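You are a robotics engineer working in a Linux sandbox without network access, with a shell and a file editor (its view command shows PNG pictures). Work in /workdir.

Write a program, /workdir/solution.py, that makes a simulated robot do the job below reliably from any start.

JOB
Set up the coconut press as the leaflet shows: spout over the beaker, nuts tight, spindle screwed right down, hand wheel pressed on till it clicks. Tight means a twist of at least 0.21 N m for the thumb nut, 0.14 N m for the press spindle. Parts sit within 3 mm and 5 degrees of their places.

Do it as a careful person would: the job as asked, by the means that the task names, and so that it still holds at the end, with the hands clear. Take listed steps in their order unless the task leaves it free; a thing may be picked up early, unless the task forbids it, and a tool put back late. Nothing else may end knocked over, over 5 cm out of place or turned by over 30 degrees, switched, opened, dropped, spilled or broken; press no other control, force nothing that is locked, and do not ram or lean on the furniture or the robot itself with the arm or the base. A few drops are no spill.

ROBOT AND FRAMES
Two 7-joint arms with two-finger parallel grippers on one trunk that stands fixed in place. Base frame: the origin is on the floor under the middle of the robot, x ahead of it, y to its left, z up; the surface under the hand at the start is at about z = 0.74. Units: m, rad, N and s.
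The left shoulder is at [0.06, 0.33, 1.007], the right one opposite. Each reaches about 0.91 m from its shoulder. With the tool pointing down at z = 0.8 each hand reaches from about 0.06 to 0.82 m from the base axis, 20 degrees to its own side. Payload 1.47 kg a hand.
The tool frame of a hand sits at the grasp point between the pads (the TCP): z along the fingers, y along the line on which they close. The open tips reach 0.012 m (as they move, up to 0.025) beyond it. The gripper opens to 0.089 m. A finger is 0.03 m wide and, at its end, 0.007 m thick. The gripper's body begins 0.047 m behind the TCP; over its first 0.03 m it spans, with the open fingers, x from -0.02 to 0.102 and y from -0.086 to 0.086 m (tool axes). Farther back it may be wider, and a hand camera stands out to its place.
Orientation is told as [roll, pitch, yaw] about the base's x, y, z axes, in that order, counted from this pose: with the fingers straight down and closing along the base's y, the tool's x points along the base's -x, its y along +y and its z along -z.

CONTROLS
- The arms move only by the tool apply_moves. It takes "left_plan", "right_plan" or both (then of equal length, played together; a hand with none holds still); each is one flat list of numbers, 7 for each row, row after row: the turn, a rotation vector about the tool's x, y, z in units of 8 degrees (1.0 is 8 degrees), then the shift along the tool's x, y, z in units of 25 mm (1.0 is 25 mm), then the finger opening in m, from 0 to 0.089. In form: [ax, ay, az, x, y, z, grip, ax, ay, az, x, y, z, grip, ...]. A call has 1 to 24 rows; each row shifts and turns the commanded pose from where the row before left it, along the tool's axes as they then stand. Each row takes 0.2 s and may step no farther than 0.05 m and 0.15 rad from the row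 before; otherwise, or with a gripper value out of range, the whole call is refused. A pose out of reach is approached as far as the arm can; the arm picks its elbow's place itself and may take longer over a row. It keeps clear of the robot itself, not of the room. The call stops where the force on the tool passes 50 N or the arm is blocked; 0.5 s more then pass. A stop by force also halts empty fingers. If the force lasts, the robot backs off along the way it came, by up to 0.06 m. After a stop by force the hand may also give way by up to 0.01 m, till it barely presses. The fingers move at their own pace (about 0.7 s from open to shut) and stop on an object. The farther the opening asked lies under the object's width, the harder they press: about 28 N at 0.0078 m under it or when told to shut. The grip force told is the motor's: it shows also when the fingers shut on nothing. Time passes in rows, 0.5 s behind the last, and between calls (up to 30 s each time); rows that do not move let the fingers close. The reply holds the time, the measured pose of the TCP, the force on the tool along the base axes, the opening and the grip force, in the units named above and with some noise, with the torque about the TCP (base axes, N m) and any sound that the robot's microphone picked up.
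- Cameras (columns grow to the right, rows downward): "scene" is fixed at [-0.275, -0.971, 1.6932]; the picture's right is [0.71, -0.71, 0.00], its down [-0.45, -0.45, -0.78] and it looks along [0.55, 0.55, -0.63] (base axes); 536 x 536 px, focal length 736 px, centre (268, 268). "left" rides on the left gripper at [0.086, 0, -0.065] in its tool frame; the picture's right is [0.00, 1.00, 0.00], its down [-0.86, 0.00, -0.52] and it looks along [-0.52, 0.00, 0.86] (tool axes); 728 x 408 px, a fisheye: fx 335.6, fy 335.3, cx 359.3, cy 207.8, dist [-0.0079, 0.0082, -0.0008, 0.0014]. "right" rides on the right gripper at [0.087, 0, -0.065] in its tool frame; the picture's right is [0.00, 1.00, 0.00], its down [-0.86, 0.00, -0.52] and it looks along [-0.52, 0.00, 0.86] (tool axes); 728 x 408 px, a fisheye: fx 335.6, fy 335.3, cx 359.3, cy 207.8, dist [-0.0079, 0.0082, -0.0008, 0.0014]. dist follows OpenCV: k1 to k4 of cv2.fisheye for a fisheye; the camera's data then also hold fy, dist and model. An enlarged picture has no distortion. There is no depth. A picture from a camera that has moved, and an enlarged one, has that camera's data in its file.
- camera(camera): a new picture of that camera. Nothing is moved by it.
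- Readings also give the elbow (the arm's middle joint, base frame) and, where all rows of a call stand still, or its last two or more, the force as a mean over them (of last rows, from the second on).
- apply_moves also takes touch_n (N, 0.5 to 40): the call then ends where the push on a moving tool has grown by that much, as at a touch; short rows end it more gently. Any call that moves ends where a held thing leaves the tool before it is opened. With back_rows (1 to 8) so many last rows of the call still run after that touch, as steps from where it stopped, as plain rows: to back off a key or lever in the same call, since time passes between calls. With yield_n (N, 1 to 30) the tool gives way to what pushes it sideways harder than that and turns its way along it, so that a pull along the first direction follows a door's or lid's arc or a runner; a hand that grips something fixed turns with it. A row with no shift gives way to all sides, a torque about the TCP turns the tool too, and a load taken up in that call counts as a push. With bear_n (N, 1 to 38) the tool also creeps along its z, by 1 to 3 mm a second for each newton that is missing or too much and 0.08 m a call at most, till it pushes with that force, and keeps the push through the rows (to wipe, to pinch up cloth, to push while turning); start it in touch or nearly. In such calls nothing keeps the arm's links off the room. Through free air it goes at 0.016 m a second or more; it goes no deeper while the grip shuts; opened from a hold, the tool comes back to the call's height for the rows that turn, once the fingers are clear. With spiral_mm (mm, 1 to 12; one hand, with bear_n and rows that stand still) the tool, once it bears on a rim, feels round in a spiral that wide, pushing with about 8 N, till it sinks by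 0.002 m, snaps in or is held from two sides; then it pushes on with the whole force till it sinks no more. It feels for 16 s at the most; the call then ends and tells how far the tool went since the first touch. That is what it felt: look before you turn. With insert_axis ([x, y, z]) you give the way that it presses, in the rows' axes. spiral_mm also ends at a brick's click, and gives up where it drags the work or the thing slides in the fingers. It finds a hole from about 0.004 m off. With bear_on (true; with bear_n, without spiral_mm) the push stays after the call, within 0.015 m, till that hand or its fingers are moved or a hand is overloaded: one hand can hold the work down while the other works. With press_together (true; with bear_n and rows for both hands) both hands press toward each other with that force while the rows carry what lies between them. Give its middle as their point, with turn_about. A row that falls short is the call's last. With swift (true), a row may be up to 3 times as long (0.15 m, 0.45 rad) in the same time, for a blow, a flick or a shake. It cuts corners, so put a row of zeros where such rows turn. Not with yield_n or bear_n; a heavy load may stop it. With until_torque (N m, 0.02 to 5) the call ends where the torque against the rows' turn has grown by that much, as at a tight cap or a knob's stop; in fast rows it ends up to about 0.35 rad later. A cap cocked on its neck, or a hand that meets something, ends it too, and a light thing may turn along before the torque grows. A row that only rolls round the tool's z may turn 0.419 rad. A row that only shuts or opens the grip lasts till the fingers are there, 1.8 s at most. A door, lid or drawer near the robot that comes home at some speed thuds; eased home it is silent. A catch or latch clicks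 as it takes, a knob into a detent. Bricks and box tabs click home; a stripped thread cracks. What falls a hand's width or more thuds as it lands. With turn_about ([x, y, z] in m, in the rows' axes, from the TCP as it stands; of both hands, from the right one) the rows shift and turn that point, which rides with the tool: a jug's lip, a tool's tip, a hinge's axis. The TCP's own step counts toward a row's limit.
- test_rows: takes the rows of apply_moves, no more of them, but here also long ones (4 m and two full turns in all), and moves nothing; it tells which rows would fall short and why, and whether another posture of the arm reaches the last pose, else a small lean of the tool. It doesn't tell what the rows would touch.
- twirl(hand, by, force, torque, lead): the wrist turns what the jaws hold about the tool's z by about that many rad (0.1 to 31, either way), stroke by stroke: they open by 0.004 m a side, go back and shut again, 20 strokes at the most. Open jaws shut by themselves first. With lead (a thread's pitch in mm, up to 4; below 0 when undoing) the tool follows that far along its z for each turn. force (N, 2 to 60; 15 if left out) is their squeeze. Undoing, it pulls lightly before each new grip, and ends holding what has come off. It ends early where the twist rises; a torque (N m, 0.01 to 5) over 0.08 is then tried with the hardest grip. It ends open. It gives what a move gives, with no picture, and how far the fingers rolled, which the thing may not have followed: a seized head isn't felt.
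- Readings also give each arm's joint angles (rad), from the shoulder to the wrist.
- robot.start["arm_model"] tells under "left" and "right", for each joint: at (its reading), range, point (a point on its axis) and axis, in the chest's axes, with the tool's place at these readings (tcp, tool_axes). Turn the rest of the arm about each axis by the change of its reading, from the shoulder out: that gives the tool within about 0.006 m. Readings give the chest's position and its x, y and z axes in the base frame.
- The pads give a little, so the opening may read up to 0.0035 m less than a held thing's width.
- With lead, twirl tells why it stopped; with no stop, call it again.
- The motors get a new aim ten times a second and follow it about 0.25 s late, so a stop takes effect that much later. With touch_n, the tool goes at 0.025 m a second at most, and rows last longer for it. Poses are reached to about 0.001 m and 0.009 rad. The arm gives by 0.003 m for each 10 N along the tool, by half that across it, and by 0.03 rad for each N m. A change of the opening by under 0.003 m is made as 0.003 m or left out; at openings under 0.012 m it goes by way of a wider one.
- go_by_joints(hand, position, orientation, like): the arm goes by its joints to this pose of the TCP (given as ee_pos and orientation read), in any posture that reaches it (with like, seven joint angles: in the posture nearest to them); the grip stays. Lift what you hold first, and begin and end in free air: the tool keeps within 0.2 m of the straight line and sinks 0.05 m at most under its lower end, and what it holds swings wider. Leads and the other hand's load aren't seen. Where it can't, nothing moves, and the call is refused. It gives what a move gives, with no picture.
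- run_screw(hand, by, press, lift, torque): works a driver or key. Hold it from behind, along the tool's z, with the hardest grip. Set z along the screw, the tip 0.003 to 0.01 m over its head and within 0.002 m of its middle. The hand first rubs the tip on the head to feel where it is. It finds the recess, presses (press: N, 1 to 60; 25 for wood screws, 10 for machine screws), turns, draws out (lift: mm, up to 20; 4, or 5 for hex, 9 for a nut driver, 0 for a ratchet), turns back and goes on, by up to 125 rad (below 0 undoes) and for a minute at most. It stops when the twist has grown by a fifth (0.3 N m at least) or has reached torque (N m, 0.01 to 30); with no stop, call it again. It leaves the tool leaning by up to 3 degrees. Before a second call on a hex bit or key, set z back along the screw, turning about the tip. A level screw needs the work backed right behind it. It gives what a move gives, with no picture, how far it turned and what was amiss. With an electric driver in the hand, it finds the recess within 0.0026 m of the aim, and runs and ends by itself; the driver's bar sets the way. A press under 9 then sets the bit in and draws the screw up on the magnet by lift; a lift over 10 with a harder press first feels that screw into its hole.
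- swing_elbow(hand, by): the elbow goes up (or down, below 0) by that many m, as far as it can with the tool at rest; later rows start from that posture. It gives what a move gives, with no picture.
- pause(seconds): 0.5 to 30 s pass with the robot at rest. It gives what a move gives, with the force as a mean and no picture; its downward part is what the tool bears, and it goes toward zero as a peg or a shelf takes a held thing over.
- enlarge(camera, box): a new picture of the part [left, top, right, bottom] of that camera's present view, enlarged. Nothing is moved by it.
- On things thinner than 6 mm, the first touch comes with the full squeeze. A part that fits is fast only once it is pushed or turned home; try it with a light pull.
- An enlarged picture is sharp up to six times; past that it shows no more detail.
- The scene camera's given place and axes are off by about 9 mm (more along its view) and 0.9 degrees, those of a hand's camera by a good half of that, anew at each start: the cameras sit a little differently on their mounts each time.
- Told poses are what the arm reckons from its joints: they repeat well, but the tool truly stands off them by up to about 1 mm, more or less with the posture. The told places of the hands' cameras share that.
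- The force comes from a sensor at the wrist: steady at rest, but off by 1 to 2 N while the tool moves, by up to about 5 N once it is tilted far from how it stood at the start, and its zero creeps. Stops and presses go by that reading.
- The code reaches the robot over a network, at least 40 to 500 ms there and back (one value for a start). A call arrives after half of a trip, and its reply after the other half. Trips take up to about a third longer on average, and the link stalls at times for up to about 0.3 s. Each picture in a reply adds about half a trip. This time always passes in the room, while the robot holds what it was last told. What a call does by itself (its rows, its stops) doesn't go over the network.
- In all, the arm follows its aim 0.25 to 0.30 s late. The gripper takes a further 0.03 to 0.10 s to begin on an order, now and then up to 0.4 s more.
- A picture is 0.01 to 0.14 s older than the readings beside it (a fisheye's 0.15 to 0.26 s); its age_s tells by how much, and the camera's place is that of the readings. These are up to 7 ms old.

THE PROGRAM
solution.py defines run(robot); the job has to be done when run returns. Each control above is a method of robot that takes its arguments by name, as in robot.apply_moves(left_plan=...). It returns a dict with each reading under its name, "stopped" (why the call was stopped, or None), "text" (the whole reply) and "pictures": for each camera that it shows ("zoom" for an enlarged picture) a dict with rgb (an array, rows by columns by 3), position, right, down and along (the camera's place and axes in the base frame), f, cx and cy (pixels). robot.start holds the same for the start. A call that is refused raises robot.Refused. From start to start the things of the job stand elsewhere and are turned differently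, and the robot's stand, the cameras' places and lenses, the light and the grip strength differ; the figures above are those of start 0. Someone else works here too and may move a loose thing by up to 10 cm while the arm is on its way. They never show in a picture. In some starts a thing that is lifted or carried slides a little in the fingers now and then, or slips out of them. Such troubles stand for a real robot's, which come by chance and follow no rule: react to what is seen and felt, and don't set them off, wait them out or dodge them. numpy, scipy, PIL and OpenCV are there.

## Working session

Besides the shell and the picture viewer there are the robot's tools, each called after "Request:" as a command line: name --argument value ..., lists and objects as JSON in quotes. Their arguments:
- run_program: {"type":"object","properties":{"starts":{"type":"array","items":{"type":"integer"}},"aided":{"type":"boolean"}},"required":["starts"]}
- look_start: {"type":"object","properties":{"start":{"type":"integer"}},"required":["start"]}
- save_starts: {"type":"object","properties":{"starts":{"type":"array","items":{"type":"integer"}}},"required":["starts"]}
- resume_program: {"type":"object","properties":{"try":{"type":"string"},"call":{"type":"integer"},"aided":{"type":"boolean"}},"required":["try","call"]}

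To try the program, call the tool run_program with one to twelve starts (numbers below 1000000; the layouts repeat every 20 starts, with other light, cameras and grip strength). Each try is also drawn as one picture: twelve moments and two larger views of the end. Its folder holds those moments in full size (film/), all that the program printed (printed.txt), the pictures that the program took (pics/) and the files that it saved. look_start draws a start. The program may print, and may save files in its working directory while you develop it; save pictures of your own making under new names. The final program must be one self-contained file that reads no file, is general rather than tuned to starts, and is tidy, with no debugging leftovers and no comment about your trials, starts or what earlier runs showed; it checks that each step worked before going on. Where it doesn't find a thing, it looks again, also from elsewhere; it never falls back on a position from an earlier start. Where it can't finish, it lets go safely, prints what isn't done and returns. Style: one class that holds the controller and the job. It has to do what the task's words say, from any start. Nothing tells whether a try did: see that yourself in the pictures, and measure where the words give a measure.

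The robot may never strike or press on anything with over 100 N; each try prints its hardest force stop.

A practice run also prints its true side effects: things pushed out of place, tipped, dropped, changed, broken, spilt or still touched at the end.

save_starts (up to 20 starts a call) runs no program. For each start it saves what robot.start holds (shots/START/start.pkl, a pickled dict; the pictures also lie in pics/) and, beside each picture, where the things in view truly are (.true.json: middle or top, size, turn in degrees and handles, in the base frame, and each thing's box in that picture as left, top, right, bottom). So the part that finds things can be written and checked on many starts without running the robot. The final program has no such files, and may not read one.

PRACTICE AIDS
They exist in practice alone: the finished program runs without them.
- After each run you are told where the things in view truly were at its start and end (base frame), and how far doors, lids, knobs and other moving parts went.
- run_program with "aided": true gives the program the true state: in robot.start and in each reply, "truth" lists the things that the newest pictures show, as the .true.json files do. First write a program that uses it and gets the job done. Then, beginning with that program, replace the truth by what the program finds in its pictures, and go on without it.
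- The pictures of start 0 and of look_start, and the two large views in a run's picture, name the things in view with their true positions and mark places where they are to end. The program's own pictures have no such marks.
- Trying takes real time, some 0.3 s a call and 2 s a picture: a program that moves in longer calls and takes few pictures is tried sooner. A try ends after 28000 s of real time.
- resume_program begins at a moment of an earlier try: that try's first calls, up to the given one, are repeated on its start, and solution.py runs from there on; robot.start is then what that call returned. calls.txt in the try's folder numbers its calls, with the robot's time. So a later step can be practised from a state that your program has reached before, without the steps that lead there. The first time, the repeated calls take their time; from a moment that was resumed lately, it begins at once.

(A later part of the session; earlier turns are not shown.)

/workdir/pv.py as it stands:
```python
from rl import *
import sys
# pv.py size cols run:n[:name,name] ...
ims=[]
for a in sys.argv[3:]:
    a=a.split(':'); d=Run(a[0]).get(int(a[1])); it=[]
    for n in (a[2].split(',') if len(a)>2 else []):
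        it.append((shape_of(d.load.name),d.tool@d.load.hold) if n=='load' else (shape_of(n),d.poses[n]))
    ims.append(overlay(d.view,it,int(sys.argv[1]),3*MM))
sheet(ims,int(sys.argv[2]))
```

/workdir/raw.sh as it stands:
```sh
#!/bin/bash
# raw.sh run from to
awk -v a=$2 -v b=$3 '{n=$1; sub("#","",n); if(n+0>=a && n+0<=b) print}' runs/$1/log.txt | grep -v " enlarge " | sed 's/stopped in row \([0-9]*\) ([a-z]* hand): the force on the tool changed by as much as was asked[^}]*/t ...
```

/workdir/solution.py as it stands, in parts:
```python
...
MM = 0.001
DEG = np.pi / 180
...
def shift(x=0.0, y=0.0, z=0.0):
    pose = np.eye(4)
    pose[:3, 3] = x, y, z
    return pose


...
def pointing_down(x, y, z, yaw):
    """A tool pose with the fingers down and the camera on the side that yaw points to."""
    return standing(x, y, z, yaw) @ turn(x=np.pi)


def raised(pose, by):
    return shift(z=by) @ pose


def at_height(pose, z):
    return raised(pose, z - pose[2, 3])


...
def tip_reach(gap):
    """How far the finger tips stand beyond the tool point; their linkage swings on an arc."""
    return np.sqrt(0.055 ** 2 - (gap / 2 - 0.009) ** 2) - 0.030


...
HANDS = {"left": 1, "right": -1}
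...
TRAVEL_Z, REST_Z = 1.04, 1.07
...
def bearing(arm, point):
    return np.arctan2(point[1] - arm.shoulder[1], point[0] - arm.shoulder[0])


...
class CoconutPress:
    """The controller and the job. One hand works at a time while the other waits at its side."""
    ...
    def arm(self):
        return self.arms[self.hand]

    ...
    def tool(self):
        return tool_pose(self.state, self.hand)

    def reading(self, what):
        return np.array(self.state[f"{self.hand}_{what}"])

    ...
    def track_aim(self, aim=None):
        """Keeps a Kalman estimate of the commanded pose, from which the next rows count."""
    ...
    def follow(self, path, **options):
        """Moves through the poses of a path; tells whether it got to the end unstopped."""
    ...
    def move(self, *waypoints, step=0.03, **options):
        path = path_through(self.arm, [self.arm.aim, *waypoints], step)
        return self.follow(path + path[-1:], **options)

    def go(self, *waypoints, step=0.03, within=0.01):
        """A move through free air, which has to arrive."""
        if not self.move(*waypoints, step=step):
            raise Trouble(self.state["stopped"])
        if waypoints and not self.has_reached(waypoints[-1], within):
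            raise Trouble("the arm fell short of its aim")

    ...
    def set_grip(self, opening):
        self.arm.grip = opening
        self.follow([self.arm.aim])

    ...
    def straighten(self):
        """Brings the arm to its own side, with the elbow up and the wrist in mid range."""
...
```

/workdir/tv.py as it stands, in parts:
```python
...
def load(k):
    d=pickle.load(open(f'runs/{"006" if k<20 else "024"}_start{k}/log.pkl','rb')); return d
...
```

```bash
cd /workdir && ./raw.sh 033_start109 170 232 200 | grep -v "^#"; echo; ./raw.sh 033_start109 512 590 220| grep -v "^#" | awk 'NR>14'; grep -i "heard" runs/033_start109/log.txt | sed 's/ p \[.*J \[[^]]*\]//' | cut -c1-300
```

```text
  #171 t316 l  p [410.8 106.2 207.3] o [0.002, 0.002, 2.068] F [-0.4, 0.2, 0.4] M [-0.03, -0.06, 0.0] g 74.8 0.1 
  #172 t320 l  p [433.8 491.9 207.4] o [0.0, 0.003, -2.62] F [-0.5, -0.1, 0.2] M [0.01, -0.07, 0.0] g 74.8 0.1 
  #173 t322 l  p [433.7 491.7 138.7] o [-0.002, -0.001, -2.615] F [-0.2, 0.1, 0.3] M [-0.03, -0.04, 0.0] g 74.8 0.0 
  #176 t327 l {'touch_n': 4} p [435.3 491.7  64.1] o [0.0, -0.001, -2.615] F [-0.3, 0.3, 0.3] M [-0.06, -0.04, -0.01] g 74.8 0.1 
  #179 t330 l  p [435.2 491.8  64.1] o [-0.002, 0.0, -2.62] F [-0.4, -0.1, 0.0] M [0.0, -0.06, -0.01] g 58.8 0.0 
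  #180 t331 l  p [435.2 491.8  64.1] o [-0.002, 0.0, -2.62] F [-0.4, -0.1, 0.2] M [0.0, -0.06, -0.01] g 55.9 0.0 
  #181 t332 l  p [435.3 491.8  64.4] o [-0.002, 0.0, -2.62] F [-0.7, -0.1, 0.6] M [0.03, -0.07, 0.0] g 52.0 2.0 
  #182 t333 l  p [435.2 491.7  64.8] o [-0.002, 0.0, -2.62] F [-0.5, -0.3, 1.3] M [0.01, -0.06, -0.01] g 48.8 2.1 
  #183 t335 l  p [435.3 491.6  64.2] o [-0.004, -0.001, -2.62] F [-0.2, -0.3, 0.2] M [-0.01, -0.06, 0.0] g 47.3 1.1 {'stopped': 'stopped in row 1 (left hand): the held thing left the tool; the command
  #184 t336 l {'touch_n': 12} p [435.3 491.2  69. ] o [-0.004, -0.001, -2.62] F [-0.4, 0.0, -0.7] M [-0.01, -0.06, 0.0] g 46.7 1.6 
  #185 t337 l  p [435.1 492.   99.6] o [-0.004, -0.001, -2.62] F [-0.5, 0.2, -0.5] M [-0.05, -0.08, -0.01] g 46.7 1.6 
  #186 t344 l  p [375.2  87.1 219.5] o [0.0, 0.002, 2.054] F [-0.5, 0.3, -0.6] M [-0.06, -0.08, -0.01] g 46.7 1.2 
  #187 t345 l  p [375.3  87.2 214.3] o [0.0, 0.002, 2.054] F [-0.5, -0.1, -0.7] M [0.0, -0.08, -0.01] g 46.7 1.0 
  #190 t348 l  p [376.4  87.  202.6] o [0.0, 0.002, 2.054] F [-0.4, 0.2, -0.7] M [-0.04, -0.06, -0.01] g 46.7 1.3 
  #193 t351 l  p [375.9  86.1 203.2] o [-0.007, -0.002, 2.054] F [-0.8, 0.3, -0.5] M [-0.06, -0.11, -0.01] g 46.7 1.4 
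  #194 t355 l {'touch_n': 4} p [376.3  86.5 143.9] o [-0.007, -0.002, 2.054] F [-0.6, -0.1, -0.5] M [0.02, -0.08, -0.01] g 46.7 2.2 
  #195 t356 l  p [376.1  86.8 144.4] o [-0.007, -0.003, 2.054] F [-0.4, 0.2, -0.4] M [0.0, -0.06, 0.0] g 57.1 0.0 
  #196 t357 l  p [376.1  86.7 144.4] o [-0.007, -0.003, 2.054] F [-0.5, 0.4, 0.3] M [-0.06, -0.07, 0.0] g 47.6 0.0 
  #197 t360 l  p [375.4  86.5 219. ] o [-0.007, -0.002, 2.054] F [-0.5, 0.4, 0.0] M [-0.08, -0.08, 0.0] g 47.6 0.1 
  #200 t363 l  p [375.3  86.9 300.2] o [-0.007, -0.002, 2.054] F [-0.3, -0.1, -0.2] M [0.0, -0.06, -0.01] g 47.6 0.0 
  #201 t366 l  p [359.1  76.6 299.9] o [0.0, 0.002, 0.567] F [-0.4, -0.1, 0.4] M [0.0, -0.06, -0.01] g 47.6 0.1 
  #202 t368 l  p [358.9  76.5 299.8] o [0.0, 0.002, 0.565] F [-0.5, 0.3, 0.3] M [-0.06, -0.08, -0.01] g 88.7 0.2 
  #205 t370 l  p [358.9  76.5 299.8] o [0.0, 0.002, 0.565] F [-0.5, 0.0, 0.4] M [-0.01, -0.09, -0.01] g 88.7 0.1 
  #206 t374 l  p [391.3  75.  300.2] o [-0.002, -0.005, 2.492] F [-0.5, 0.0, 0.1] M [-0.02, -0.07, -0.01] g 88.7 0.1 
  #209 t379 l  p [391.2  74.9 300.3] o [0.0, -0.005, 2.49] F [-0.4, 0.3, 0.2] M [-0.06, -0.06, -0.01] g 50.0 0.0 
  #210 t382 l  p [597.9  84.  299.5] o [-0.002, -0.003, 2.618] F [-0.4, 0.1, -0.1] M [-0.04, -0.06, 0.0] g 50.0 0.1 
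  #211 t384 l  p [597.6  83.6 118.1] o [-0.002, -0.002, 2.618] F [-0.5, 0.4, 0.2] M [-0.07, -0.08, -0.01] g 50.0 0.1 
  #214 t390 l {'touch_n': 4} p [597.7  83.8  43.3] o [-0.002, -0.002, 2.618] F [-0.4, 0.1, 0.0] M [-0.02, -0.07, 0.0] g 50.0 0.2 
  #217 t393 l  p [597.8  83.8  43.5] o [-0.002, -0.002, 2.618] F [-0.4, 0.1, 0.4] M [-0.02, -0.07, -0.01] g 23.6 27.4 
  #218 t394 l {'touch_n': 12} p [597.7  83.7  48.3] o [-0.002, -0.002, 2.618] F [-0.5, 0.3, -1.0] M [-0.06, -0.07, -0.01] g 23.6 27.9 
  #219 t395 l  p [597.7  83.7  78.4] o [-0.002, -0.003, 2.618] F [-0.1, 0.1, -1.0] M [-0.03, -0.01, -0.02] g 23.6 28.3 
  #220 t400 l  p [376.1  86.9 198. ] o [-0.002, 0.002, 2.316] F [-0.1, 0.1, -1.0] M [-0.01, -0.03, -0.01] g 23.6 27.7 
  #221 t401 l  p [376.   87.  198.1] o [-0.002, 0.002, 2.316] F [-0.4, 0.3, -0.7] M [-0.05, -0.06, -0.01] g 23.6 27.5 
  #224 t404 l  p [376.1  87.1 185.7] o [-0.002, 0.002, 2.316] F [-0.3, 0.2, -1.1] M [-0.05, -0.04, 0.0] g 23.6 28.2 
  #227 t408 l  p [376.   87.2 186.3] o [-0.002, 0.002, 2.316] F [-0.4, 0.4, -0.8] M [-0.07, -0.07, 0.0] g 23.6 27.8 
  #228 t410 l {'touch_n': 4} p [376.3  86.6 162.8] o [-0.002, 0.002, 2.316] F [-0.5, 0.3, -1.0] M [-0.06, -0.07, 0.0] g 23.6 28.0 
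  #229 t411 l  p [376.3  86.6 162.9] o [-0.002, 0.002, 2.316] F [-0.6, 0.2, 0.2] M [-0.04, -0.09, 0.0] g 34.8 0.0 
  #230 t414 l  p [375.9  87.  237.7] o [-0.002, 0.002, 2.316] F [-0.5, 0.2, 0.2] M [-0.04, -0.08, -0.01] g 34.8 0.1 

  #526 t1020 r  p [373.5  88.4 235. ] o [0.004, 0.002, 0.149] F [0.3, -0.2, 0.1] M [0.01, 0.03, 0.03] g 39.9 0.0 
  #527 t1021 r  p [373.4  88.6 235.3] o [0.004, 0.002, 0.143] F [0.1, -0.2, 0.3] M [0.01, 0.0, 0.03] g 39.9 0.0 
  #528 t1022 r  p [372.8  88.9 235.3] o [0.004, 0.0, 0.143] F [1.1, -0.6, 0.5] M [0.0, 0.02, 0.03] g 26.9 27.9 
  #529 t1028 r {'until_torque': 0.084} p [373.9  88.  232.3] o [0.0, 0.002, 1.71] F [2.5, -1.2, 0.3] M [-0.01, 0.02, 0.05] g 26.9 27.6 
  #530 t1029 r  p [372.8  88.6 232.3] o [0.0, 0.002, 1.718] F [0.3, 0.0, 0.3] M [0.01, 0.02, 0.03] g 39.9 0.0 
  #531 t1032 r  p [372.9  88.3 231.4] o [0.004, 0.003, 0.15] F [0.2, 0.0, 0.1] M [0.0, 0.03, 0.04] g 39.9 0.1 
  #532 t1034 r  p [372.8  88.2 232.8] o [0.003, 0.002, 0.145] F [0.1, 0.2, 0.2] M [-0.02, 0.0, 0.03] g 39.9 0.0 
  #533 t1034 r  p [372.8  88.6 232.8] o [0.003, 0.002, 0.147] F [0.3, 1.8, 0.3] M [0.01, 0.02, 0.04] g 26.9 28.0 
  #534 t1039 r {'until_torque': 0.084} p [373.9  88.1 229.9] o [0.0, 0.0, 1.712] F [1.6, -0.7, 2.1] M [-0.04, 0.06, 0.0] g 26.9 28.3 
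  #535 t1040 r  p [372.8  88.4 228.8] o [0.0, 0.0, 1.712] F [0.1, 0.0, 0.5] M [0.0, 0.0, 0.03] g 39.9 0.0 
  #536 t1044 r  p [372.5  88.8 229.1] o [0.003, 0.0, 0.15] F [0.0, -0.1, 0.5] M [0.01, 0.0, 0.03] g 39.9 0.1 
  #537 t1045 r  p [372.8  88.5 229.1] o [0.004, 0.0, 0.147] F [0.1, -0.3, 0.5] M [0.05, 0.01, 0.03] g 39.9 0.1 
  #538 t1046 r  p [372.8  88.8 229.2] o [0.004, 0.0, 0.147] F [0.3, 0.5, 0.5] M [0.07, 0.03, 0.03] g 26.9 28.3 
  #539 t1051 r {'until_torque': 0.084} p [374.1  88.4 226.1] o [0.0, 0.004, 1.715] F [2.3, -1.0, 0.2] M [0.03, 0.03, 0.06] g 26.9 27.8 
  #540 t1052 r  p [373.1  88.7 226.1] o [0.0, 0.004, 1.715] F [0.1, -0.2, 0.5] M [0.02, 0.01, 0.03] g 39.9 0.0 
  #541 t1055 r  p [373.   88.6 226.3] o [0.0, 0.003, 0.152] F [0.3, 0.0, 0.3] M [0.0, 0.04, 0.02] g 39.9 0.0 
  #542 t1056 r  p [373.1  88.7 226.4] o [0.0, 0.002, 0.147] F [0.3, -0.1, 0.3] M [0.01, 0.04, 0.03] g 39.9 0.0 
  #543 t1057 r  p [373.1  88.8 226.5] o [0.0, 0.002, 0.147] F [0.3, 0.6, 0.4] M [-0.02, 0.03, 0.03] g 26.9 27.8 
  #544 t1061 r {'until_torque': 0.084} p [374.2  89.1 224.8] o [0.002, 0.004, -2.705] F [-0.4, -0.3, 0.7] M [-0.05, 0.07, -0.08] g 26.9 27.9 {'stopped': 'stopped in row 12 (right hand): the torque grew by the amount aske
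  #545 t1062 r  p [374.2  89.2 224.8] o [0.0, 0.004, -2.705] F [0.3, 0.0, 0.3] M [-0.01, 0.05, 0.03] g 39.9 0.0 
  #546 t1064 r  p [374.4  88.8 224.7] o [0.002, 0.0, 0.145] F [0.1, 0.1, 0.2] M [0.0, 0.0, 0.03] g 39.9 0.1 
  #547 t1066 r  p [372.9  88.6 224.8] o [0.002, 0.0, 0.143] F [0.2, -0.2, 0.2] M [0.02, 0.03, 0.02] g 39.9 0.1 
  #548 t1067 r  p [372.9  88.8 224.9] o [0.002, 0.0, 0.143] F [0.4, 0.5, 0.4] M [0.0, 0.03, 0.02] g 26.9 27.9 
  #549 t1068 r  p [373.   88.8 224.9] o [0.002, 0.0, 0.073] F [-1.9, 1.3, 0.3] M [0.01, 0.03, 0.18] g 26.9 28.1 
  #550 t1069 r  p [373.   88.9 224.8] o [0.002, 0.0, -0.005] F [-1.9, 1.1, 0.3] M [0.03, 0.05, 0.23] g 26.9 28.0 
  #551 t1070 r  p [373.   89.  224.8] o [0.002, 0.0, -0.085] F [-2.0, 1.3, 0.3] M [0.01, 0.06, 0.29] g 26.9 28.3 
  #552 t1071 r  p [373.4  88.5 224.8] o [0.002, 0.0, -0.094] F [0.4, 0.0, 0.3] M [0.0, 0.06, 0.03] g 44.9 0.2 
  #553 t1074 r  p [372.8  88.7 299.8] o [0.002, 0.0, -0.094] F [0.3, -0.2, 0.2] M [0.04, 0.04, 0.03] g 44.9 0.0 
  #556 t1080 r  p [372.9  88.6 299.6] o [0.002, 0.0, -0.094] F [0.3, 0.0, 0.2] M [0.02, 0.04, 0.02] g 74.8 0.1 
  #557 t1085 r  p [ 450.2 -221.   300.2] o [0.0, 0.004, -2.419] F [0.2, -0.1, 0.5] M [0.01, 0.03, 0.03] g 74.8 0.0 
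  #558 t1088 r  p [ 473.4 -312.7  299.7] o [-0.001, 0.003, -3.142] F [0.1, 0.2, 0.1] M [-0.03, 0.01, 0.02] g 74.8 0.1 
  #559 t1091 r  p [ 473.6 -312.1  113.9] o [-0.001, 0.003, -3.14] F [0.2, 0.0, 0.4] M [0.0, 0.02, 0.02] g 74.8 0.1 
  #562 t1097 r {'touch_n': 4} p [ 474.5 -311.8   39. ] o [-0.001, 0.003, -3.14] F [0.3, 0.0, 0.3] M [0.01, 0.04, 0.03] g 74.8 0.0 
  #565 t1100 r  p [ 474.5 -311.8   39.1] o [-0.001, 0.003, -3.14] F [0.3, -0.1, 0.5] M [0.02, 0.04, 0.03] g 55.3 28.0 
  #566 t1101 r {'touch_n': 12} p [ 474.1 -311.7   43.7] o [-0.001, 0.003, -3.14] F [0.3, 0.2, -0.4] M [-0.02, 0.02, 0.02] g 55.3 28.3 
  #567 t1103 r  p [ 473.8 -311.9   73.9] o [-0.001, 0.003, -3.14] F [0.3, 0.0, -0.3] M [0.0, 0.04, 0.03] g 55.3 27.8 
  #568 t1112 r  p [374.3  89.4 293.8] o [0.001, 0.002, -2.138] F [0.3, 0.1, -0.1] M [-0.02, 0.03, 0.03] g 55.3 27.8 
  #569 t1113 r  p [374.4  89.2 289.7] o [0.001, 0.002, -2.14] F [0.3, 0.3, -0.3] M [-0.04, 0.03, 0.02] g 55.3 28.0 
  #572 t1116 r  p [374.1  89.3 277.6] o [0.002, -0.018, -2.14] F [0.2, 0.3, -0.4] M [-0.03, 0.02, 0.04] g 55.3 27.5 
  #575 t1120 r  p [374.1  89.3 277.8] o [0.002, -0.018, -2.14] F [0.1, 0.2, -0.3] M [-0.01, 0.01, 0.04] g 55.3 28.5 
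  #576 t1122 r {'touch_n': 4} p [374.7  90.3 256.9] o [0.002, -0.014, -2.14] F [-0.3, -0.3, 3.3] M [0.02, 0.02, 0.04] g 55.3 27.6 
  #577 t1123 r  p [374.2  89.4 254.9] o [0.001, -0.012, -2.14] F [0.4, 0.3, 0.2] M [-0.04, 0.04, 0.04] g 75.1 0.0 
  #578 t1126 r  p [374.6  91.2 329.3] o [0.002, -0.014, -2.14] F [0.2, 0.0, 0.4] M [0.01, 0.01, 0.03] g 75.1 0.0 
  #581 t1130 r  p [374.8  91.2 329.3] o [0.002, -0.014, -2.14] F [0.3, 0.0, 0.3] M [0.0, 0.03, 0.03] g 0.0 22.6 
  #582 t1131 r  p [374.9  91.1 347.4] o [0.002, -0.014, -2.14] F [0.3, 0.2, 0.3] M [-0.03, 0.03, 0.03] g 0.0 22.6 
  #583 t1132 r  p [373.1  89.5 347.4] o [0.002, -0.005, -2.14] F [0.0, -0.1, 0.3] M [0.02, -0.02, 0.03] g 0.0 22.9 
  #584 t1136 r {'touch_n': 4} p [373.2  89.7 276.2] o [0.002, -0.005, -2.14] F [0.0, 0.0, 0.3] M [0.0, 0.0, 0.05] g 0.0 22.9 
  #585 t1138 r {'touch_n': 4} p [373.   89.9 274. ] o [0.002, -0.005, -2.14] F [0.1, -0.3, 1.0] M [0.0, 0.03, 0.04] g 0.0 22.3 {'stopped': "touch 3}
  #586 t1140 r {'touch_n': 14} p [373.   90.1 274. ] o [0.002, -0.003, -2.14] F [-0.1, -0.1, 1.2] M [-0.01, 0.0, 0.04] g 0.0 22.3 {'stopped': "touch 7}
  #587 t1142 r {'touch_n': 22} p [372.4  89.8 272.8] o [0.005, -0.002, -2.14] F [-0.2, -0.5, 1.4] M [0.0, 0.01, 0.03] g 0.0 23.2 {'stopped': "touch 11}
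  #588 t1145 r  p [373.1  89.7 347.5] o [-0.004, 0.0, -2.14] F [0.4, 0.0, 0.4] M [0.0, 0.05, 0.04] g 0.0 22.6 
  #589 t1148 r  p [372.7  89.4 422.1] o [-0.004, 0.002, -2.14] F [0.0, 0.1, 0.3] M [-0.01, -0.01, 0.03] g 0.0 22.4 
  #590 t1149 r  p [372.9  89.3 422.1] o [-0.004, 0.002, -2.14] F [0.0, 0.1, 0.3] M [-0.02, -0.02, 0.03] g 0.0 22.6 
  #587 t1142 apply r {'touch_n': 22} {'stopped': "stopped in row 11 (right hand): the force on the tool changed by as much as was asked; the commanded pose now lies on the row's line, as far along as the tool got", 'heard': 'snap'}
```

```bash
cd /workdir && python3 pv.py 400 3 033_start109:178 033_start109:189 033_start109:192 033_start109:199 033_start109:204 033_start109:208; for s in 100 101 102 107 109 110 111 113 115 119; do n=$(grep -m1 "measure cake" runs/033_start$s/log.txt | cut -d' ' -f1 | tr -d '#'); echo -n "$s: "; ./raw.sh 033_start$s $((n+4)) $((n+22)) 300| grep -o " g [0-9.]* [0-9.]*" | tr -d '\n' | sed 's/ g /; /g'; echo; done; grep -h "is_seated cake" runs/033*/log.txt | cut -c1-120
```

```text
100: ; 58.3 0.1; 55.2 0.0; 52.8 1.2; 49.5 2.0; 46.9 3.8; 46.9 3.0; 46.9 3.4; 46.9 3.5; 46.9 3.5; 46.9 4.1; 46.9 3.3; 46.9 3.6; 57.2 0.0; 47.3 0.1; 47.3 0.1
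101: ; 58.9 0.1; 55.9 0.1; 53.2 0.3; 48.3 2.6; 47.9 4.1; 47.1 2.5; 47.1 2.8; 47.1 2.8; 47.1 2.6; 47.1 2.6; 47.1 2.5; 47.1 2.7; 56.6 0.1; 46.7 0.1; 46.7 0.0
102: ; 58.4 0.0; 55.6 0.0; 52.7 0.5; 49.6 1.6; 46.8 3.6; 46.8 3.7; 46.8 3.5; 46.8 3.7; 46.8 3.3; 46.8 3.0; 46.8 3.3; 46.8 3.4; 57.1 0.0; 47.3 0.0; 47.3 0.1
107: ; 58.3 0.1; 55.4 0.0; 52.9 1.2; 49.0 2.3; 46.8 3.7; 46.8 2.7; 46.8 3.0; 46.8 2.6; 46.8 2.3; 46.8 2.6; 46.8 3.0; 46.8 2.9; 57.2 0.1; 47.2 0.0; 47.2 0.1
109: ; 58.8 0.0; 55.9 0.0; 52.0 2.0; 48.8 2.1; 47.3 1.1; 46.7 1.6; 46.7 1.6; 46.7 1.2; 46.7 1.0; 46.7 1.3; 46.7 1.4; 46.7 2.2; 57.1 0.0; 47.6 0.0; 47.6 0.1
110: ; 58.3 0.0; 55.7 0.0; 52.8 0.6; 51.9 9.5; 46.4 8.9; 48.1 5.6; 47.3 2.2; 47.3 1.9; 47.3 2.4; 47.3 2.8; 47.3 2.9; 47.3 2.0; 56.3 0.0; 46.4 0.0; 46.4 0.0
111: ; 59.3 0.1; 55.9 0.0; 52.5 1.1; 49.9 2.0; 47.6 4.4; 47.3 3.3; 47.3 3.1; 47.3 3.0; 47.3 2.6; 47.3 2.7; 47.3 2.7; 47.3 2.8; 56.7 0.1; 46.8 0.1; 46.8 0.0
113: ; 58.3 0.1; 55.1 0.1; 52.8 0.4; 49.3 2.0; 47.6 3.0; 47.3 2.4; 47.3 2.0; 47.3 2.5; 47.3 2.1; 47.3 2.7; 47.3 2.9; 47.3 2.1; 56.8 0.0; 46.7 0.0; 46.7 0.1
115: ; 58.3 0.0; 55.6 0.1; 52.9 0.4; 48.9 2.2; 46.7 3.6; 46.7 2.7; 46.7 2.9; 46.7 3.1; 46.7 3.1; 46.7 2.8; 46.7 3.1; 46.7 3.1; 57.2 0.0; 47.3 0.1; 47.3 0.2
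119: ; 58.8 0.1; 55.9 0.1; 50.4 18.9; 49.9 1.8; 48.1 1.9; 48.9 7.4; 45.5 3.6; 45.5 2.9; 45.5 2.5; 45.5 2.9; 45.5 3.0; 45.5 2.6; 45.5 3.3; 56.7 0.1; 46.8 0.0
#188 < is_seated cake True off [-0.  -0.1  0. ] ['0.80 z70.0 l0.0', '0.80 z70.4 l0.2'] err [-0.2 -0.   0. ] lean 0.0/0 t
#187 < is_seated cake True off [-0.3 -2.   0. ] ['0.77 z70.0 l0.0', '0.79 z69.4 l1.0'] err [ 0.4 -1.9  0. ] lean 0.0/0 t
#200 < is_seated cake True off [1.3 0.7 0. ] ['0.79 z70.0 l0.0', '0.78 z70.5 l0.6'] err [ 0.3 -0.2  0. ] lean 0.0/0 true
#175 < is_seated cake True off [-0.1 -0.7  0. ] ['0.78 z70.0 l0.0', '0.79 z70.8 l0.7'] err [-0.2 -0.4  0. ] lean 0.0/0 t
#208 < is_seated cake True off [ 0.7 -1.1  0. ] ['0.54 z70.0 l0.0', '0.55 z69.8 l1.5'] err [-0.8 -0.9  0. ] lean 0.0/0 t
#200 < is_seated cake True off [ 1.3 -0.5  0. ] ['0.69 z70.0 l0.0', '0.78 z67.6 l1.5'] err [-0.5 -0.   0. ] lean 0.0/0 t
#182 < is_seated cake True off [ 0.2 -0.3  0. ] ['0.76 z70.0 l0.0', '0.79 z71.2 l0.5'] err [0.  0.5 0. ] lean 0.0/0 true
#180 < is_seated cake True off [ 0.1 -0.5  0. ] ['0.78 z70.0 l0.0', '0.80 z71.2 l0.3'] err [-0.3 -1.1  0. ] lean 0.0/0 t
#181 < is_seated cake True off [ 0.3 -0.5  0. ] ['0.77 z70.0 l0.0', '0.79 z70.7 l0.5'] err [ 0.9 -0.7  0. ] lean 0.0/0 t
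#177 < is_seated cake True off [1.9 0.8 0. ] ['0.58 z70.0 l0.0', '0.74 z65.4 l2.6'] err [0.6 0.3 0. ] lean 0.0/0 true [0
```

View /workdir/m.png

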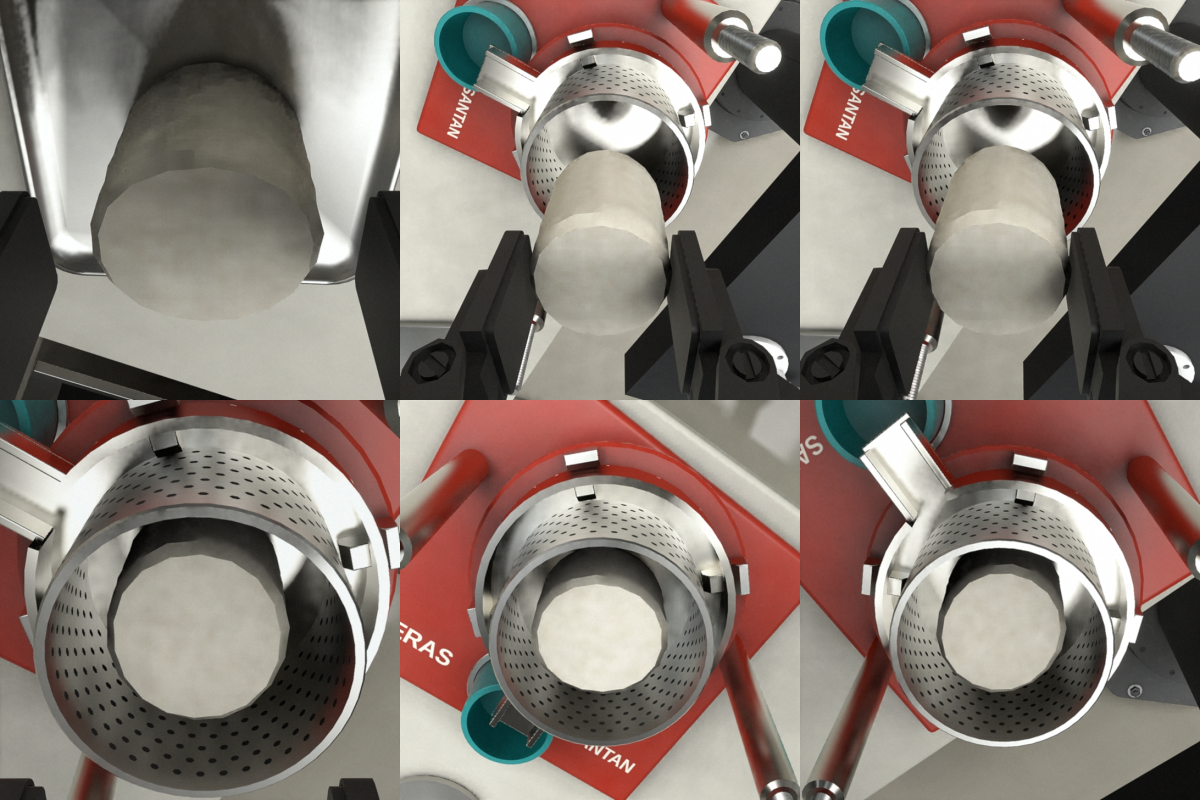

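```bash
cd /workdir && cat ck.py; python3 ck.py | cut -c1-170 | tail -75
```

```text
import glob,re,pickle,numpy as np
rows=[]
for f in sorted(glob.glob('runs/0[23]*/log.txt')):
    k=int(re.search(r'start(\d+)',f)[1]); L=open(f).read().split('\n')
    try: S=pickle.load(open(f[:-7]+'snap.pkl','rb'))
    except Exception: continue
    T=[t for s in S.values() for t in s['truth'] if t['name'].endswith('cake')]
    if not T: continue
    on=False; seq=[]; yaw=None
    for l in L:
        if '< plan cake' in l: on=True
        if on and 'apply' in l:
            m=re.search(r'o \[([^]]*)\] F \[([^]]*)\].* g ([\d.]+) ([\d.]+)',l)
            if float(m[3])<60 or seq:
                if yaw is None: yaw=float(m[1].split(',')[2])
                seq.append(f"{m[3]}/{m[4]}/z{m[2].split(',')[2].strip()}"+('!' if 'left the' in l else ''))
            if len(seq)==4: break
    if seq: rows.append(((np.degrees(yaw)-T[0]['yaw'])%90,f[5:-8],seq))
for r in sorted(rows): print(f'{r[0]:.0f}',r[1],*r[2])
3 025_start9 48.8/2.8/z1.8 48.4/2.0/z-1.0 48.4/2.3/z-1.2 48.4/2.4/z-1.0
3 031_start29 47.7/3.3/z2.0 47.7/2.5/z-1.0 47.7/2.7/z-0.8 47.7/3.1/z-0.9
3 033_start109 58.8/0.0/z0.0 55.9/0.0/z0.2 52.0/2.0/z0.6 48.8/2.1/z1.3
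3 026_start9 48.8/2.3/z2.7 48.4/2.5/z-0.9 48.4/2.2/z-1.0 48.4/2.4/z-0.8
3 032_start49 58.3/0.2/z0.4 55.5/0.0/z0.4 52.7/1.0/z1.1 49.6/2.5/z1.4
3 027_start9 48.4/2.3/z1.6 48.4/2.2/z-1.0 48.4/2.5/z-0.8 48.4/2.4/z-1.1
3 028_start9 47.2/3.6/z3.1 47.2/3.6/z-1.0 47.2/3.5/z-0.9 47.2/3.8/z-1.0
4 033_start119 58.8/0.1/z0.2 55.9/0.1/z0.1 50.4/18.9/z0.6 49.9/1.8/z0.7
4 029_start19 48.1/3.7/z2.2 47.6/2.3/z-0.7 48.1/2.8/z-0.8 48.1/3.3/z-0.8
7 029_start8 47.9/2.8/z1.6 47.9/2.6/z-0.6 47.9/2.7/z-0.7 47.9/2.3/z-0.7
7 025_start28 48.4/2.6/z2.3 48.4/2.4/z-0.9 48.4/2.9/z-0.8 48.4/2.3/z-0.7
7 026_start28 48.4/3.0/z1.5 48.4/2.6/z-1.0 48.4/2.4/z-0.9 48.4/2.8/z-0.5
7 027_start28 48.4/2.7/z1.4 48.0/2.5/z-0.8 48.0/2.5/z-0.7 48.0/2.9/z-0.9
11 032_start47 58.7/0.0/z-0.2 56.2/0.1/z-0.1 50.8/0.6/z0.4 51.5/4.8/z-0.1!
11 029_start7 47.2/3.8/z2.9 47.2/3.1/z-1.3 47.2/2.5/z-1.2 47.2/2.9/z-1.3
11 033_start107 58.3/0.1/z0.5 55.4/0.0/z0.3 52.9/1.2/z0.7 49.0/2.3/z1.5
12 033_start113 58.3/0.1/z-0.2 55.1/0.1/z-0.3 52.8/0.4/z-0.1 49.3/2.0/z1.1
12 032_start46 58.9/0.0/z0.1 55.9/0.1/z0.0 51.3/2.5/z0.9 50.8/4.7/z-0.1!
12 029_start13 47.6/2.6/z1.1 47.6/2.1/z-0.7 47.6/2.2/z-0.8 47.6/2.5/z-1.2
12 032_start53 58.4/0.1/z-0.1 55.6/0.1/z-0.2 52.8/1.0/z-0.1 48.8/2.4/z0.5
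12 031_start6 47.1/3.1/z1.0 47.1/2.9/z-0.7 47.1/3.0/z-0.9 47.1/2.1/z-0.6
16 031_start12 47.5/3.2/z1.8 47.3/2.6/z-0.8 47.3/2.5/z-0.9 47.3/2.7/z-0.9
16 029_start12 47.5/3.3/z2.0 47.5/2.7/z-0.8 47.5/2.5/z-0.9 47.5/2.7/z-1.1
18 033_start101 58.9/0.1/z0.0 55.9/0.1/z0.2 53.2/0.3/z0.2! 48.3/2.6/z1.5
24 033_start110 58.3/0.0/z0.3 55.7/0.0/z0.0 52.8/0.6/z0.8 51.9/9.5/z0.1!
24 032_start50 59.3/0.2/z0.0 56.2/0.0/z-0.1 52.6/0.8/z0.8 49.5/2.1/z0.8
24 029_start10 47.6/3.4/z2.8 47.6/2.9/z-0.9 47.6/3.4/z-0.7 47.6/3.1/z-0.8
35 032_start51 58.3/0.0/z0.2 55.5/0.2/z0.1 52.7/0.4/z0.4 49.6/2.0/z1.1
35 028_start11 48.0/3.9/z1.9 49.2/9.0/z0.0! 47.2/3.0/z-0.6 47.2/2.9/z-0.6
35 033_start111 59.3/0.1/z0.2 55.9/0.0/z0.3 52.5/1.1/z0.8 49.9/2.0/z1.1
35 027_start17 24.8/0.0/z-0.1 24.8/0.0/z0.0 74.7/0.1/z0.2 74.7/0.0/z0.1
35 028_start17 24.8/0.1/z0.1 24.8/0.0/z-0.1 74.7/0.1/z0.0 74.7/0.2/z0.1
36 026_start17 24.8/0.0/z-0.1 24.8/0.0/z-0.1 74.7/0.0/z0.4 74.7/0.0/z0.3
69 028_start16 48.1/3.1/z2.3 47.7/2.8/z-0.3 47.7/2.9/z-0.6 47.7/2.7/z-0.2
73 028_start0 47.5/2.6/z1.7 47.5/2.4/z-1.4 47.5/2.9/z-1.4 47.5/2.8/z-1.2
73 033_start100 58.3/0.1/z0.5 55.2/0.0/z0.5 52.8/1.2/z0.9 49.5/2.0/z1.4
73 032_start40 59.2/0.0/z-0.1 56.1/0.0/z0.0 52.4/0.8/z0.0 50.0/1.3/z0.4
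78 028_start5 47.6/3.4/z2.1 47.3/2.1/z-0.8 47.3/2.6/z-0.9 47.3/2.2/z-0.6
78 031_start25 47.2/3.5/z1.3 47.2/2.9/z-1.1 47.2/2.4/z-1.0 46.8/2.7/z-1.4!
78 032_start45 58.3/0.1/z0.0 55.7/0.1/z0.0 52.8/1.2/z0.3 48.0/2.2/z1.3
80 026_start3 48.5/2.4/z1.3 48.5/1.5/z-0.6 48.5/2.2/z-0.6 48.5/1.9/z-0.8
80 031_start23 47.3/3.6/z2.0 47.3/2.5/z-0.8 47.3/3.2/z-1.0 47.3/2.2/z-0.7
80 027_start3 48.5/2.6/z1.8 48.5/2.1/z-0.8 48.5/1.9/z-0.7 48.5/1.9/z-0.6
80 028_start3 47.2/3.4/z1.8 47.2/2.6/z-0.7 47.2/2.8/z-0.6 47.2/3.5/z-0.5
80 029_start15 47.5/3.3/z2.2 47.5/1.9/z-0.6 47.5/2.6/z-0.9 47.5/2.2/z-0.9
80 025_start3 48.5/2.4/z2.1 48.5/2.1/z-0.7 48.5/2.1/z-0.8 48.5/1.7/z-0.6
80 033_start115 58.3/0.0/z-0.1 55.6/0.1/z-0.1 52.9/0.4/z0.3 48.9/2.2/z1.1
81 031_start14 47.3/4.3/z2.8 47.3/2.1/z-0.5 47.3/3.3/z-0.6 47.3/2.7/z-0.1
81 031_start34 47.5/3.5/z1.7 47.5/2.9/z-1.5 47.5/2.2/z-1.5 47.5/2.9/z-1.7
81 029_start14 47.6/3.2/z2.3 47.6/2.7/z-0.3 46.2/0.1/z0.5! 57.1/0.0/z0.4
83 028_start2 47.5/1.8/z-0.1! 47.5/1.8/z0.1 47.5/1.1/z0.0 47.5/1.4/z-0.2
83 031_start22 56.3/0.1/z-0.3! 57.0/0.0/z-0.4 88.9/0.1/z-0.4 88.9/0.0/z-0.6
83 033_start102 58.4/0.0/z0.1 55.6/0.0/z0.1 52.7/0.5/z0.6 49.6/1.6/z1.0
83 032_start42 58.7/0.1/z0.3 56.1/0.0/z0.2 53.1/1.7/z0.2! 50.2/1.6/z1.3
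85 031_start4 48.0/3.6/z2.1 47.6/3.3/z-0.6 47.6/2.9/z-0.7 47.6/3.1/z-0.3
85 029_start4 47.6/2.9/z2.2 47.6/2.4/z-0.1 47.6/2.9/z-0.1 47.6/2.9/z-0.2
88 031_start18 43.2/17.1/z5.1 58.0/0.1/z-0.1 88.8/0.0/z-0.1 88.8/0.0/z-0.2
88 029_start18 47.6/3.0/z1.7 47.6/2.7/z-1.3 47.6/3.1/z-1.1 47.6/3.1/z-1.7
```

```bash
cd /workdir && python3 - <<'E'
import pickle
for s in (109,119,110,100):
    S=pickle.load(open(f'runs/033_start{s}/snap.pkl','rb'))
    last=None
    for n,d in S.items():
        for t in d['truth']:
            if t['name'].endswith('cake'):
                o={k:v for k,v in t.items() if k not in('box','name','boxes')}
                if o!=last: print(s,n,o)
                last=o
E
./raw.sh 033_start119 150 168 400 | grep -v "^#" | cut -c1-330;  ./raw.sh 033_start110 178 186 400 | grep -v "^#"| cut -c1-330
```

```text
109 8 {'centre': [0.435, 0.491, 0.768], 'size': [0.055, 0.054, 0.048], 'yaw': -63.0, 'tilt': 0, 'foot_top_z': [0.744, 0.792]}
109 189 {'centre': [0.375, 0.087, 0.918], 'size': [0.055, 0.054, 0.048], 'yaw': -156.0, 'tilt': 1, 'foot_top_z': [0.894, 0.942]}
109 192 {'centre': [0.376, 0.087, 0.906], 'size': [0.055, 0.054, 0.048], 'yaw': -156.0, 'tilt': 1, 'foot_top_z': [0.882, 0.931]}
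109 199 {'centre': [0.377, 0.087, 0.834], 'size': [0.055, 0.054, 0.048], 'yaw': -156.0, 'tilt': 0, 'foot_top_z': [0.81, 0.858]}
119 8 {'centre': [0.407, 0.272, 0.768], 'size': [0.055, 0.054, 0.048], 'yaw': -109.0, 'tilt': 0, 'foot_top_z': [0.744, 0.792]}
119 167 {'centre': [0.567, -0.026, 0.913], 'size': [0.055, 0.054, 0.048], 'yaw': -153.0, 'tilt': 0, 'foot_top_z': [0.888, 0.937]}
119 170 {'centre': [0.567, -0.025, 0.906], 'size': [0.055, 0.054, 0.048], 'yaw': -153.0, 'tilt': 0, 'foot_top_z': [0.882, 0.93]}
119 177 {'centre': [0.568, -0.025, 0.834], 'size': [0.055, 0.054, 0.048], 'yaw': -153.0, 'tilt': 0, 'foot_top_z': [0.81, 0.858]}
110 8 {'centre': [0.418, 0.387, 0.768], 'size': [0.055, 0.054, 0.048], 'yaw': -99.0, 'tilt': 0, 'foot_top_z': [0.744, 0.792]}
110 190 {'centre': [0.555, 0.055, 0.916], 'size': [0.055, 0.054, 0.048], 'yaw': -172.0, 'tilt': 0, 'foot_top_z': [0.892, 0.94]}
110 193 {'centre': [0.554, 0.055, 0.907], 'size': [0.055, 0.054, 0.048], 'yaw': -172.0, 'tilt': 0, 'foot_top_z': [0.883, 0.931]}
110 200 {'centre': [0.555, 0.056, 0.834], 'size': [0.055, 0.054, 0.048], 'yaw': -172.0, 'tilt': 0, 'foot_top_z': [0.81, 0.858]}
100 8 {'centre': [0.375, 0.289, 0.768], 'size': [0.055, 0.054, 0.048], 'yaw': -73.0, 'tilt': 0, 'foot_top_z': [0.744, 0.792]}
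100 178 {'centre': [0.401, -0.086, 0.918], 'size': [0.055, 0.054, 0.048], 'yaw': -160.0, 'tilt': 0, 'foot_top_z': [0.894, 0.942]}
100 181 {'centre': [0.401, -0.086, 0.906], 'size': [0.055, 0.054, 0.048], 'yaw': -160.0, 'tilt': 0, 'foot_top_z': [0.882, 0.93]}
100 188 {'centre': [0.401, -0.086, 0.834], 'size': [0.055, 0.054, 0.048], 'yaw': -164.0, 'tilt': 0, 'foot_top_z': [0.81, 0.858]}
100 266 {'centre': [0.401, -0.087, 0.834], 'size': [0.055, 0.054, 0.048], 'yaw': -164.0, 'tilt': 0, 'foot_top_z': [0.81, 0.858]}
  #150 t298 l  p [405.4 271.2 138.7] o [0.002, -0.002, 2.878] F [-0.3, 0.1, 0.3] M [-0.02, -0.05, 0.01] g 74.9 0.0 
  #153 t304 l {'touch_n': 4} p [407.8 272.6  64.3] o [0.002, -0.002, 2.876] F [-0.1, -0.3, 0.2] M [0.04, -0.03, 0.01] g 74.9 0.0 
  #156 t306 l  p [407.8 272.6  64.3] o [0.002, 0.0, 2.876] F [-0.4, -0.3, 0.2] M [0.03, -0.06, 0.0] g 58.8 0.1 
  #157 t308 l  p [407.8 272.6  64.3] o [0.002, 0.0, 2.876] F [-0.3, -0.4, 0.1] M [0.05, -0.04, 0.01] g 55.9 0.1 
  #158 t309 l  p [407.9 272.5  64.7] o [0.002, 0.0, 2.876] F [0.0, -0.2, 0.6] M [0.04, -0.03, 0.0] g 50.4 18.9 
  #159 t310 l  p [407.9 272.4  64. ] o [0.002, -0.002, 2.876] F [-0.6, 0.0, 0.7] M [-0.04, -0.01, 0.0] g 49.9 1.8 
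  #160 t311 l  p [408.1 272.3  64.5] o [0.002, -0.002, 2.878] F [-0.3, 0.0, 0.1] M [-0.01, -0.05, 0.0] g 48.1 1.9 {'stopped': 'stopped in row 1 (left hand): the held thing left the tool; the commanded pose is now the measured one'}
  #161 t312 l {'touch_n': 12} p [407.5 272.6  69.8] o [0.002, -0.002, 2.878] F [-0.5, 0.9, 1.0] M [-0.07, 0.02, -0.01] g 48.9 7.4 {'stopped': 'stopped in row 3 (left hand): the held thing left the tool; the commanded pose is now the measured one'}
  #162 t314 l {'touch_n': 12} p [408.2 272.   70. ] o [0.002, -0.004, 2.878] F [-1.1, 0.8, 3.1] M [-0.01, 0.0, 0.01] g 45.5 3.6 
  #163 t315 l  p [408.  272.5  99.5] o [0.002, -0.002, 2.878] F [-0.4, -0.1, -1.1] M [0.02, -0.06, 0.0] g 45.5 2.9 
  #164 t320 l  p [566.6 -26.6 219.2] o [-0.004, 0.002, 2.138] F [-0.3, -0.4, -0.8] M [0.06, -0.05, 0.0] g 45.5 2.5 
  #165 t321 l  p [566.5 -26.3 214.8] o [-0.004, 0.002, 2.138] F [0.1, 0.1, -0.4] M [-0.03, 0.01, -0.01] g 45.5 2.9 
  #168 t325 l  p [567.3 -24.9 208.3] o [-0.004, 0.002, 2.138] F [-0.3, -0.3, -0.6] M [0.04, -0.05, 0.0] g 45.5 3.0 
  #180 t396 l  p [417.7 386.6  63.8] o [0.0, 0.0, -2.883] F [-0.3, -0.2, 0.3] M [0.04, -0.04, -0.01] g 58.3 0.0 
  #181 t398 l  p [417.7 386.6  63.8] o [0.0, 0.0, -2.883] F [-0.2, -0.3, 0.0] M [0.05, -0.02, 0.0] g 55.7 0.0 
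  #182 t399 l  p [417.7 386.6  64. ] o [0.0, 0.0, -2.883] F [0.0, -0.2, 0.8] M [0.04, 0.01, 0.0] g 52.8 0.6 
  #183 t401 l  p [417.7 386.7  63.7] o [0.0, 0.0, -2.883] F [-0.5, -0.4, 0.1] M [0.05, -0.04, -0.01] g 51.9 9.5 {'stopped': 'stopped in row 1 (left hand): the held thing left the tool; the commanded pose is now the measured one'}
  #184 t403 l  p [417.9 386.4  64. ] o [0.0, 0.002, -2.882] F [-0.1, -0.2, 1.3] M [0.04, -0.04, -0.02] g 46.4 8.9 
  #185 t403 l {'touch_n': 12} p [417.6 386.3  67. ] o [0.0, 0.002, -2.883] F [-0.5, -0.3, -0.1] M [0.04, -0.06, -0.01] g 48.1 5.6 {'stopped': 'stopped in row 2 (left hand): the held thing left the tool; the commanded pose is now the measured one'}
  #186 t405 l {'touch_n': 12} p [417.6 386.3  68.6] o [0.0, 0.0, -2.882] F [-0.2, -0.3, -0.6] M [0.05, -0.03, -0.02] g 47.3 2.2 
```

```bash
cd /workdir && cat > dev_cake.py <<'E'


def run(robot):
    import json
    j=CoconutPress(robot); rng=np.random.default_rng(int(robot.start['pictures']['left']['f']*1000))
    for j.hand in reversed(HANDS):
        j.follow([at_height(j.tool, z) for z in np.linspace(j.tool[2, 3], REST_Z, 6)]); j.straighten()
    def cake():
        T=[t for t in robot.camera(camera='left')['truth'] if t['name'].endswith('cake')]
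        return T[0] if T else None
    out=open('log.txt','w'); seq=[]
    def rows(steps):
        plan=[]; aim=j.arm.aim
        for dz,g in steps: plan+=[0,0,0,0,0,-dz/25,g*MM]; aim=raised(aim,dz*MM)
        j.arm.grip=g*MM; j.state=robot.apply_moves(left_plan=plan); st=j.state['stopped']; j.track_aim(None if st else aim)
        seq.append((round(float(j.reading('finger_gap'))*1000,1),float(j.reading('finger_force')),float(j.reading('force')[2]),bool(st)))
    G=(55.8,52.7,49.6,46.5)
    V={'step37':(37,[[(0,58.9)]]+[[(0,g)] for g in G]),
       'direct37':(37,[[(0,46.5)]]),
       'steprise35':(35,[[(0,58.9)],[(0,55.8)]]+[[(1.3,g)] for g in G[1:]]),
       'ramp35':(35,[[(0,58.9)],[(1,g) for g in G]+[(2,46.5)]*3]),
       'directrise36':(36,[[(0,58.9)],[(2,46.5)]*5]),
       'step30':(30,[[(0,58.9)]]+[[(0,g)] for g in G]),
       'step34':(34,[[(0,58.9)]]+[[(0,g)] for g in G]),
       'step40':(40,[[(0,58.9)]]+[[(0,g)] for g in G])}
    j.go(pointing_down(.4,.38,1.04,np.pi)); t=cake(); home=np.array(t['centre'][:2])
    for rep in range(6):
        for v in rng.permutation(list(V)):
            t=cake()
            if not t or t['tilt']>8: print('tipped',rep); return
            h,calls=V[v]; yaw=bearing(j.arm,t['centre'])+rng.uniform(1.2,2.7); seq=[]
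            g=pointing_down(*(t['centre'][:2]+rng.normal(0,.0003,2)),.744+h*MM+tip_reach(.048),yaw)
            j.arm.grip=.075; j.go(raised(g,.03),g,step=.012)
            for c in calls: rows(c)
            rows([(5,46.5),(0,46.5)]); rows([(12,46.5)]*2+[(0,46.5)])
            print(json.dumps([str(v),round(float(yaw/DEG-t['yaw']))%360,seq]),file=out,flush=True)
            back=shift(*np.clip(home-t['centre'][:2],-.01,.01))@g
            j.move(raised(back,.02),raised(back,.008),step=.008); j.set_grip(.075); j.move(raised(back,.03))
E
cat src/*.py dev_cake.py > solution.py; python3 -m py_compile solution.py
```

```text
(no output)
```

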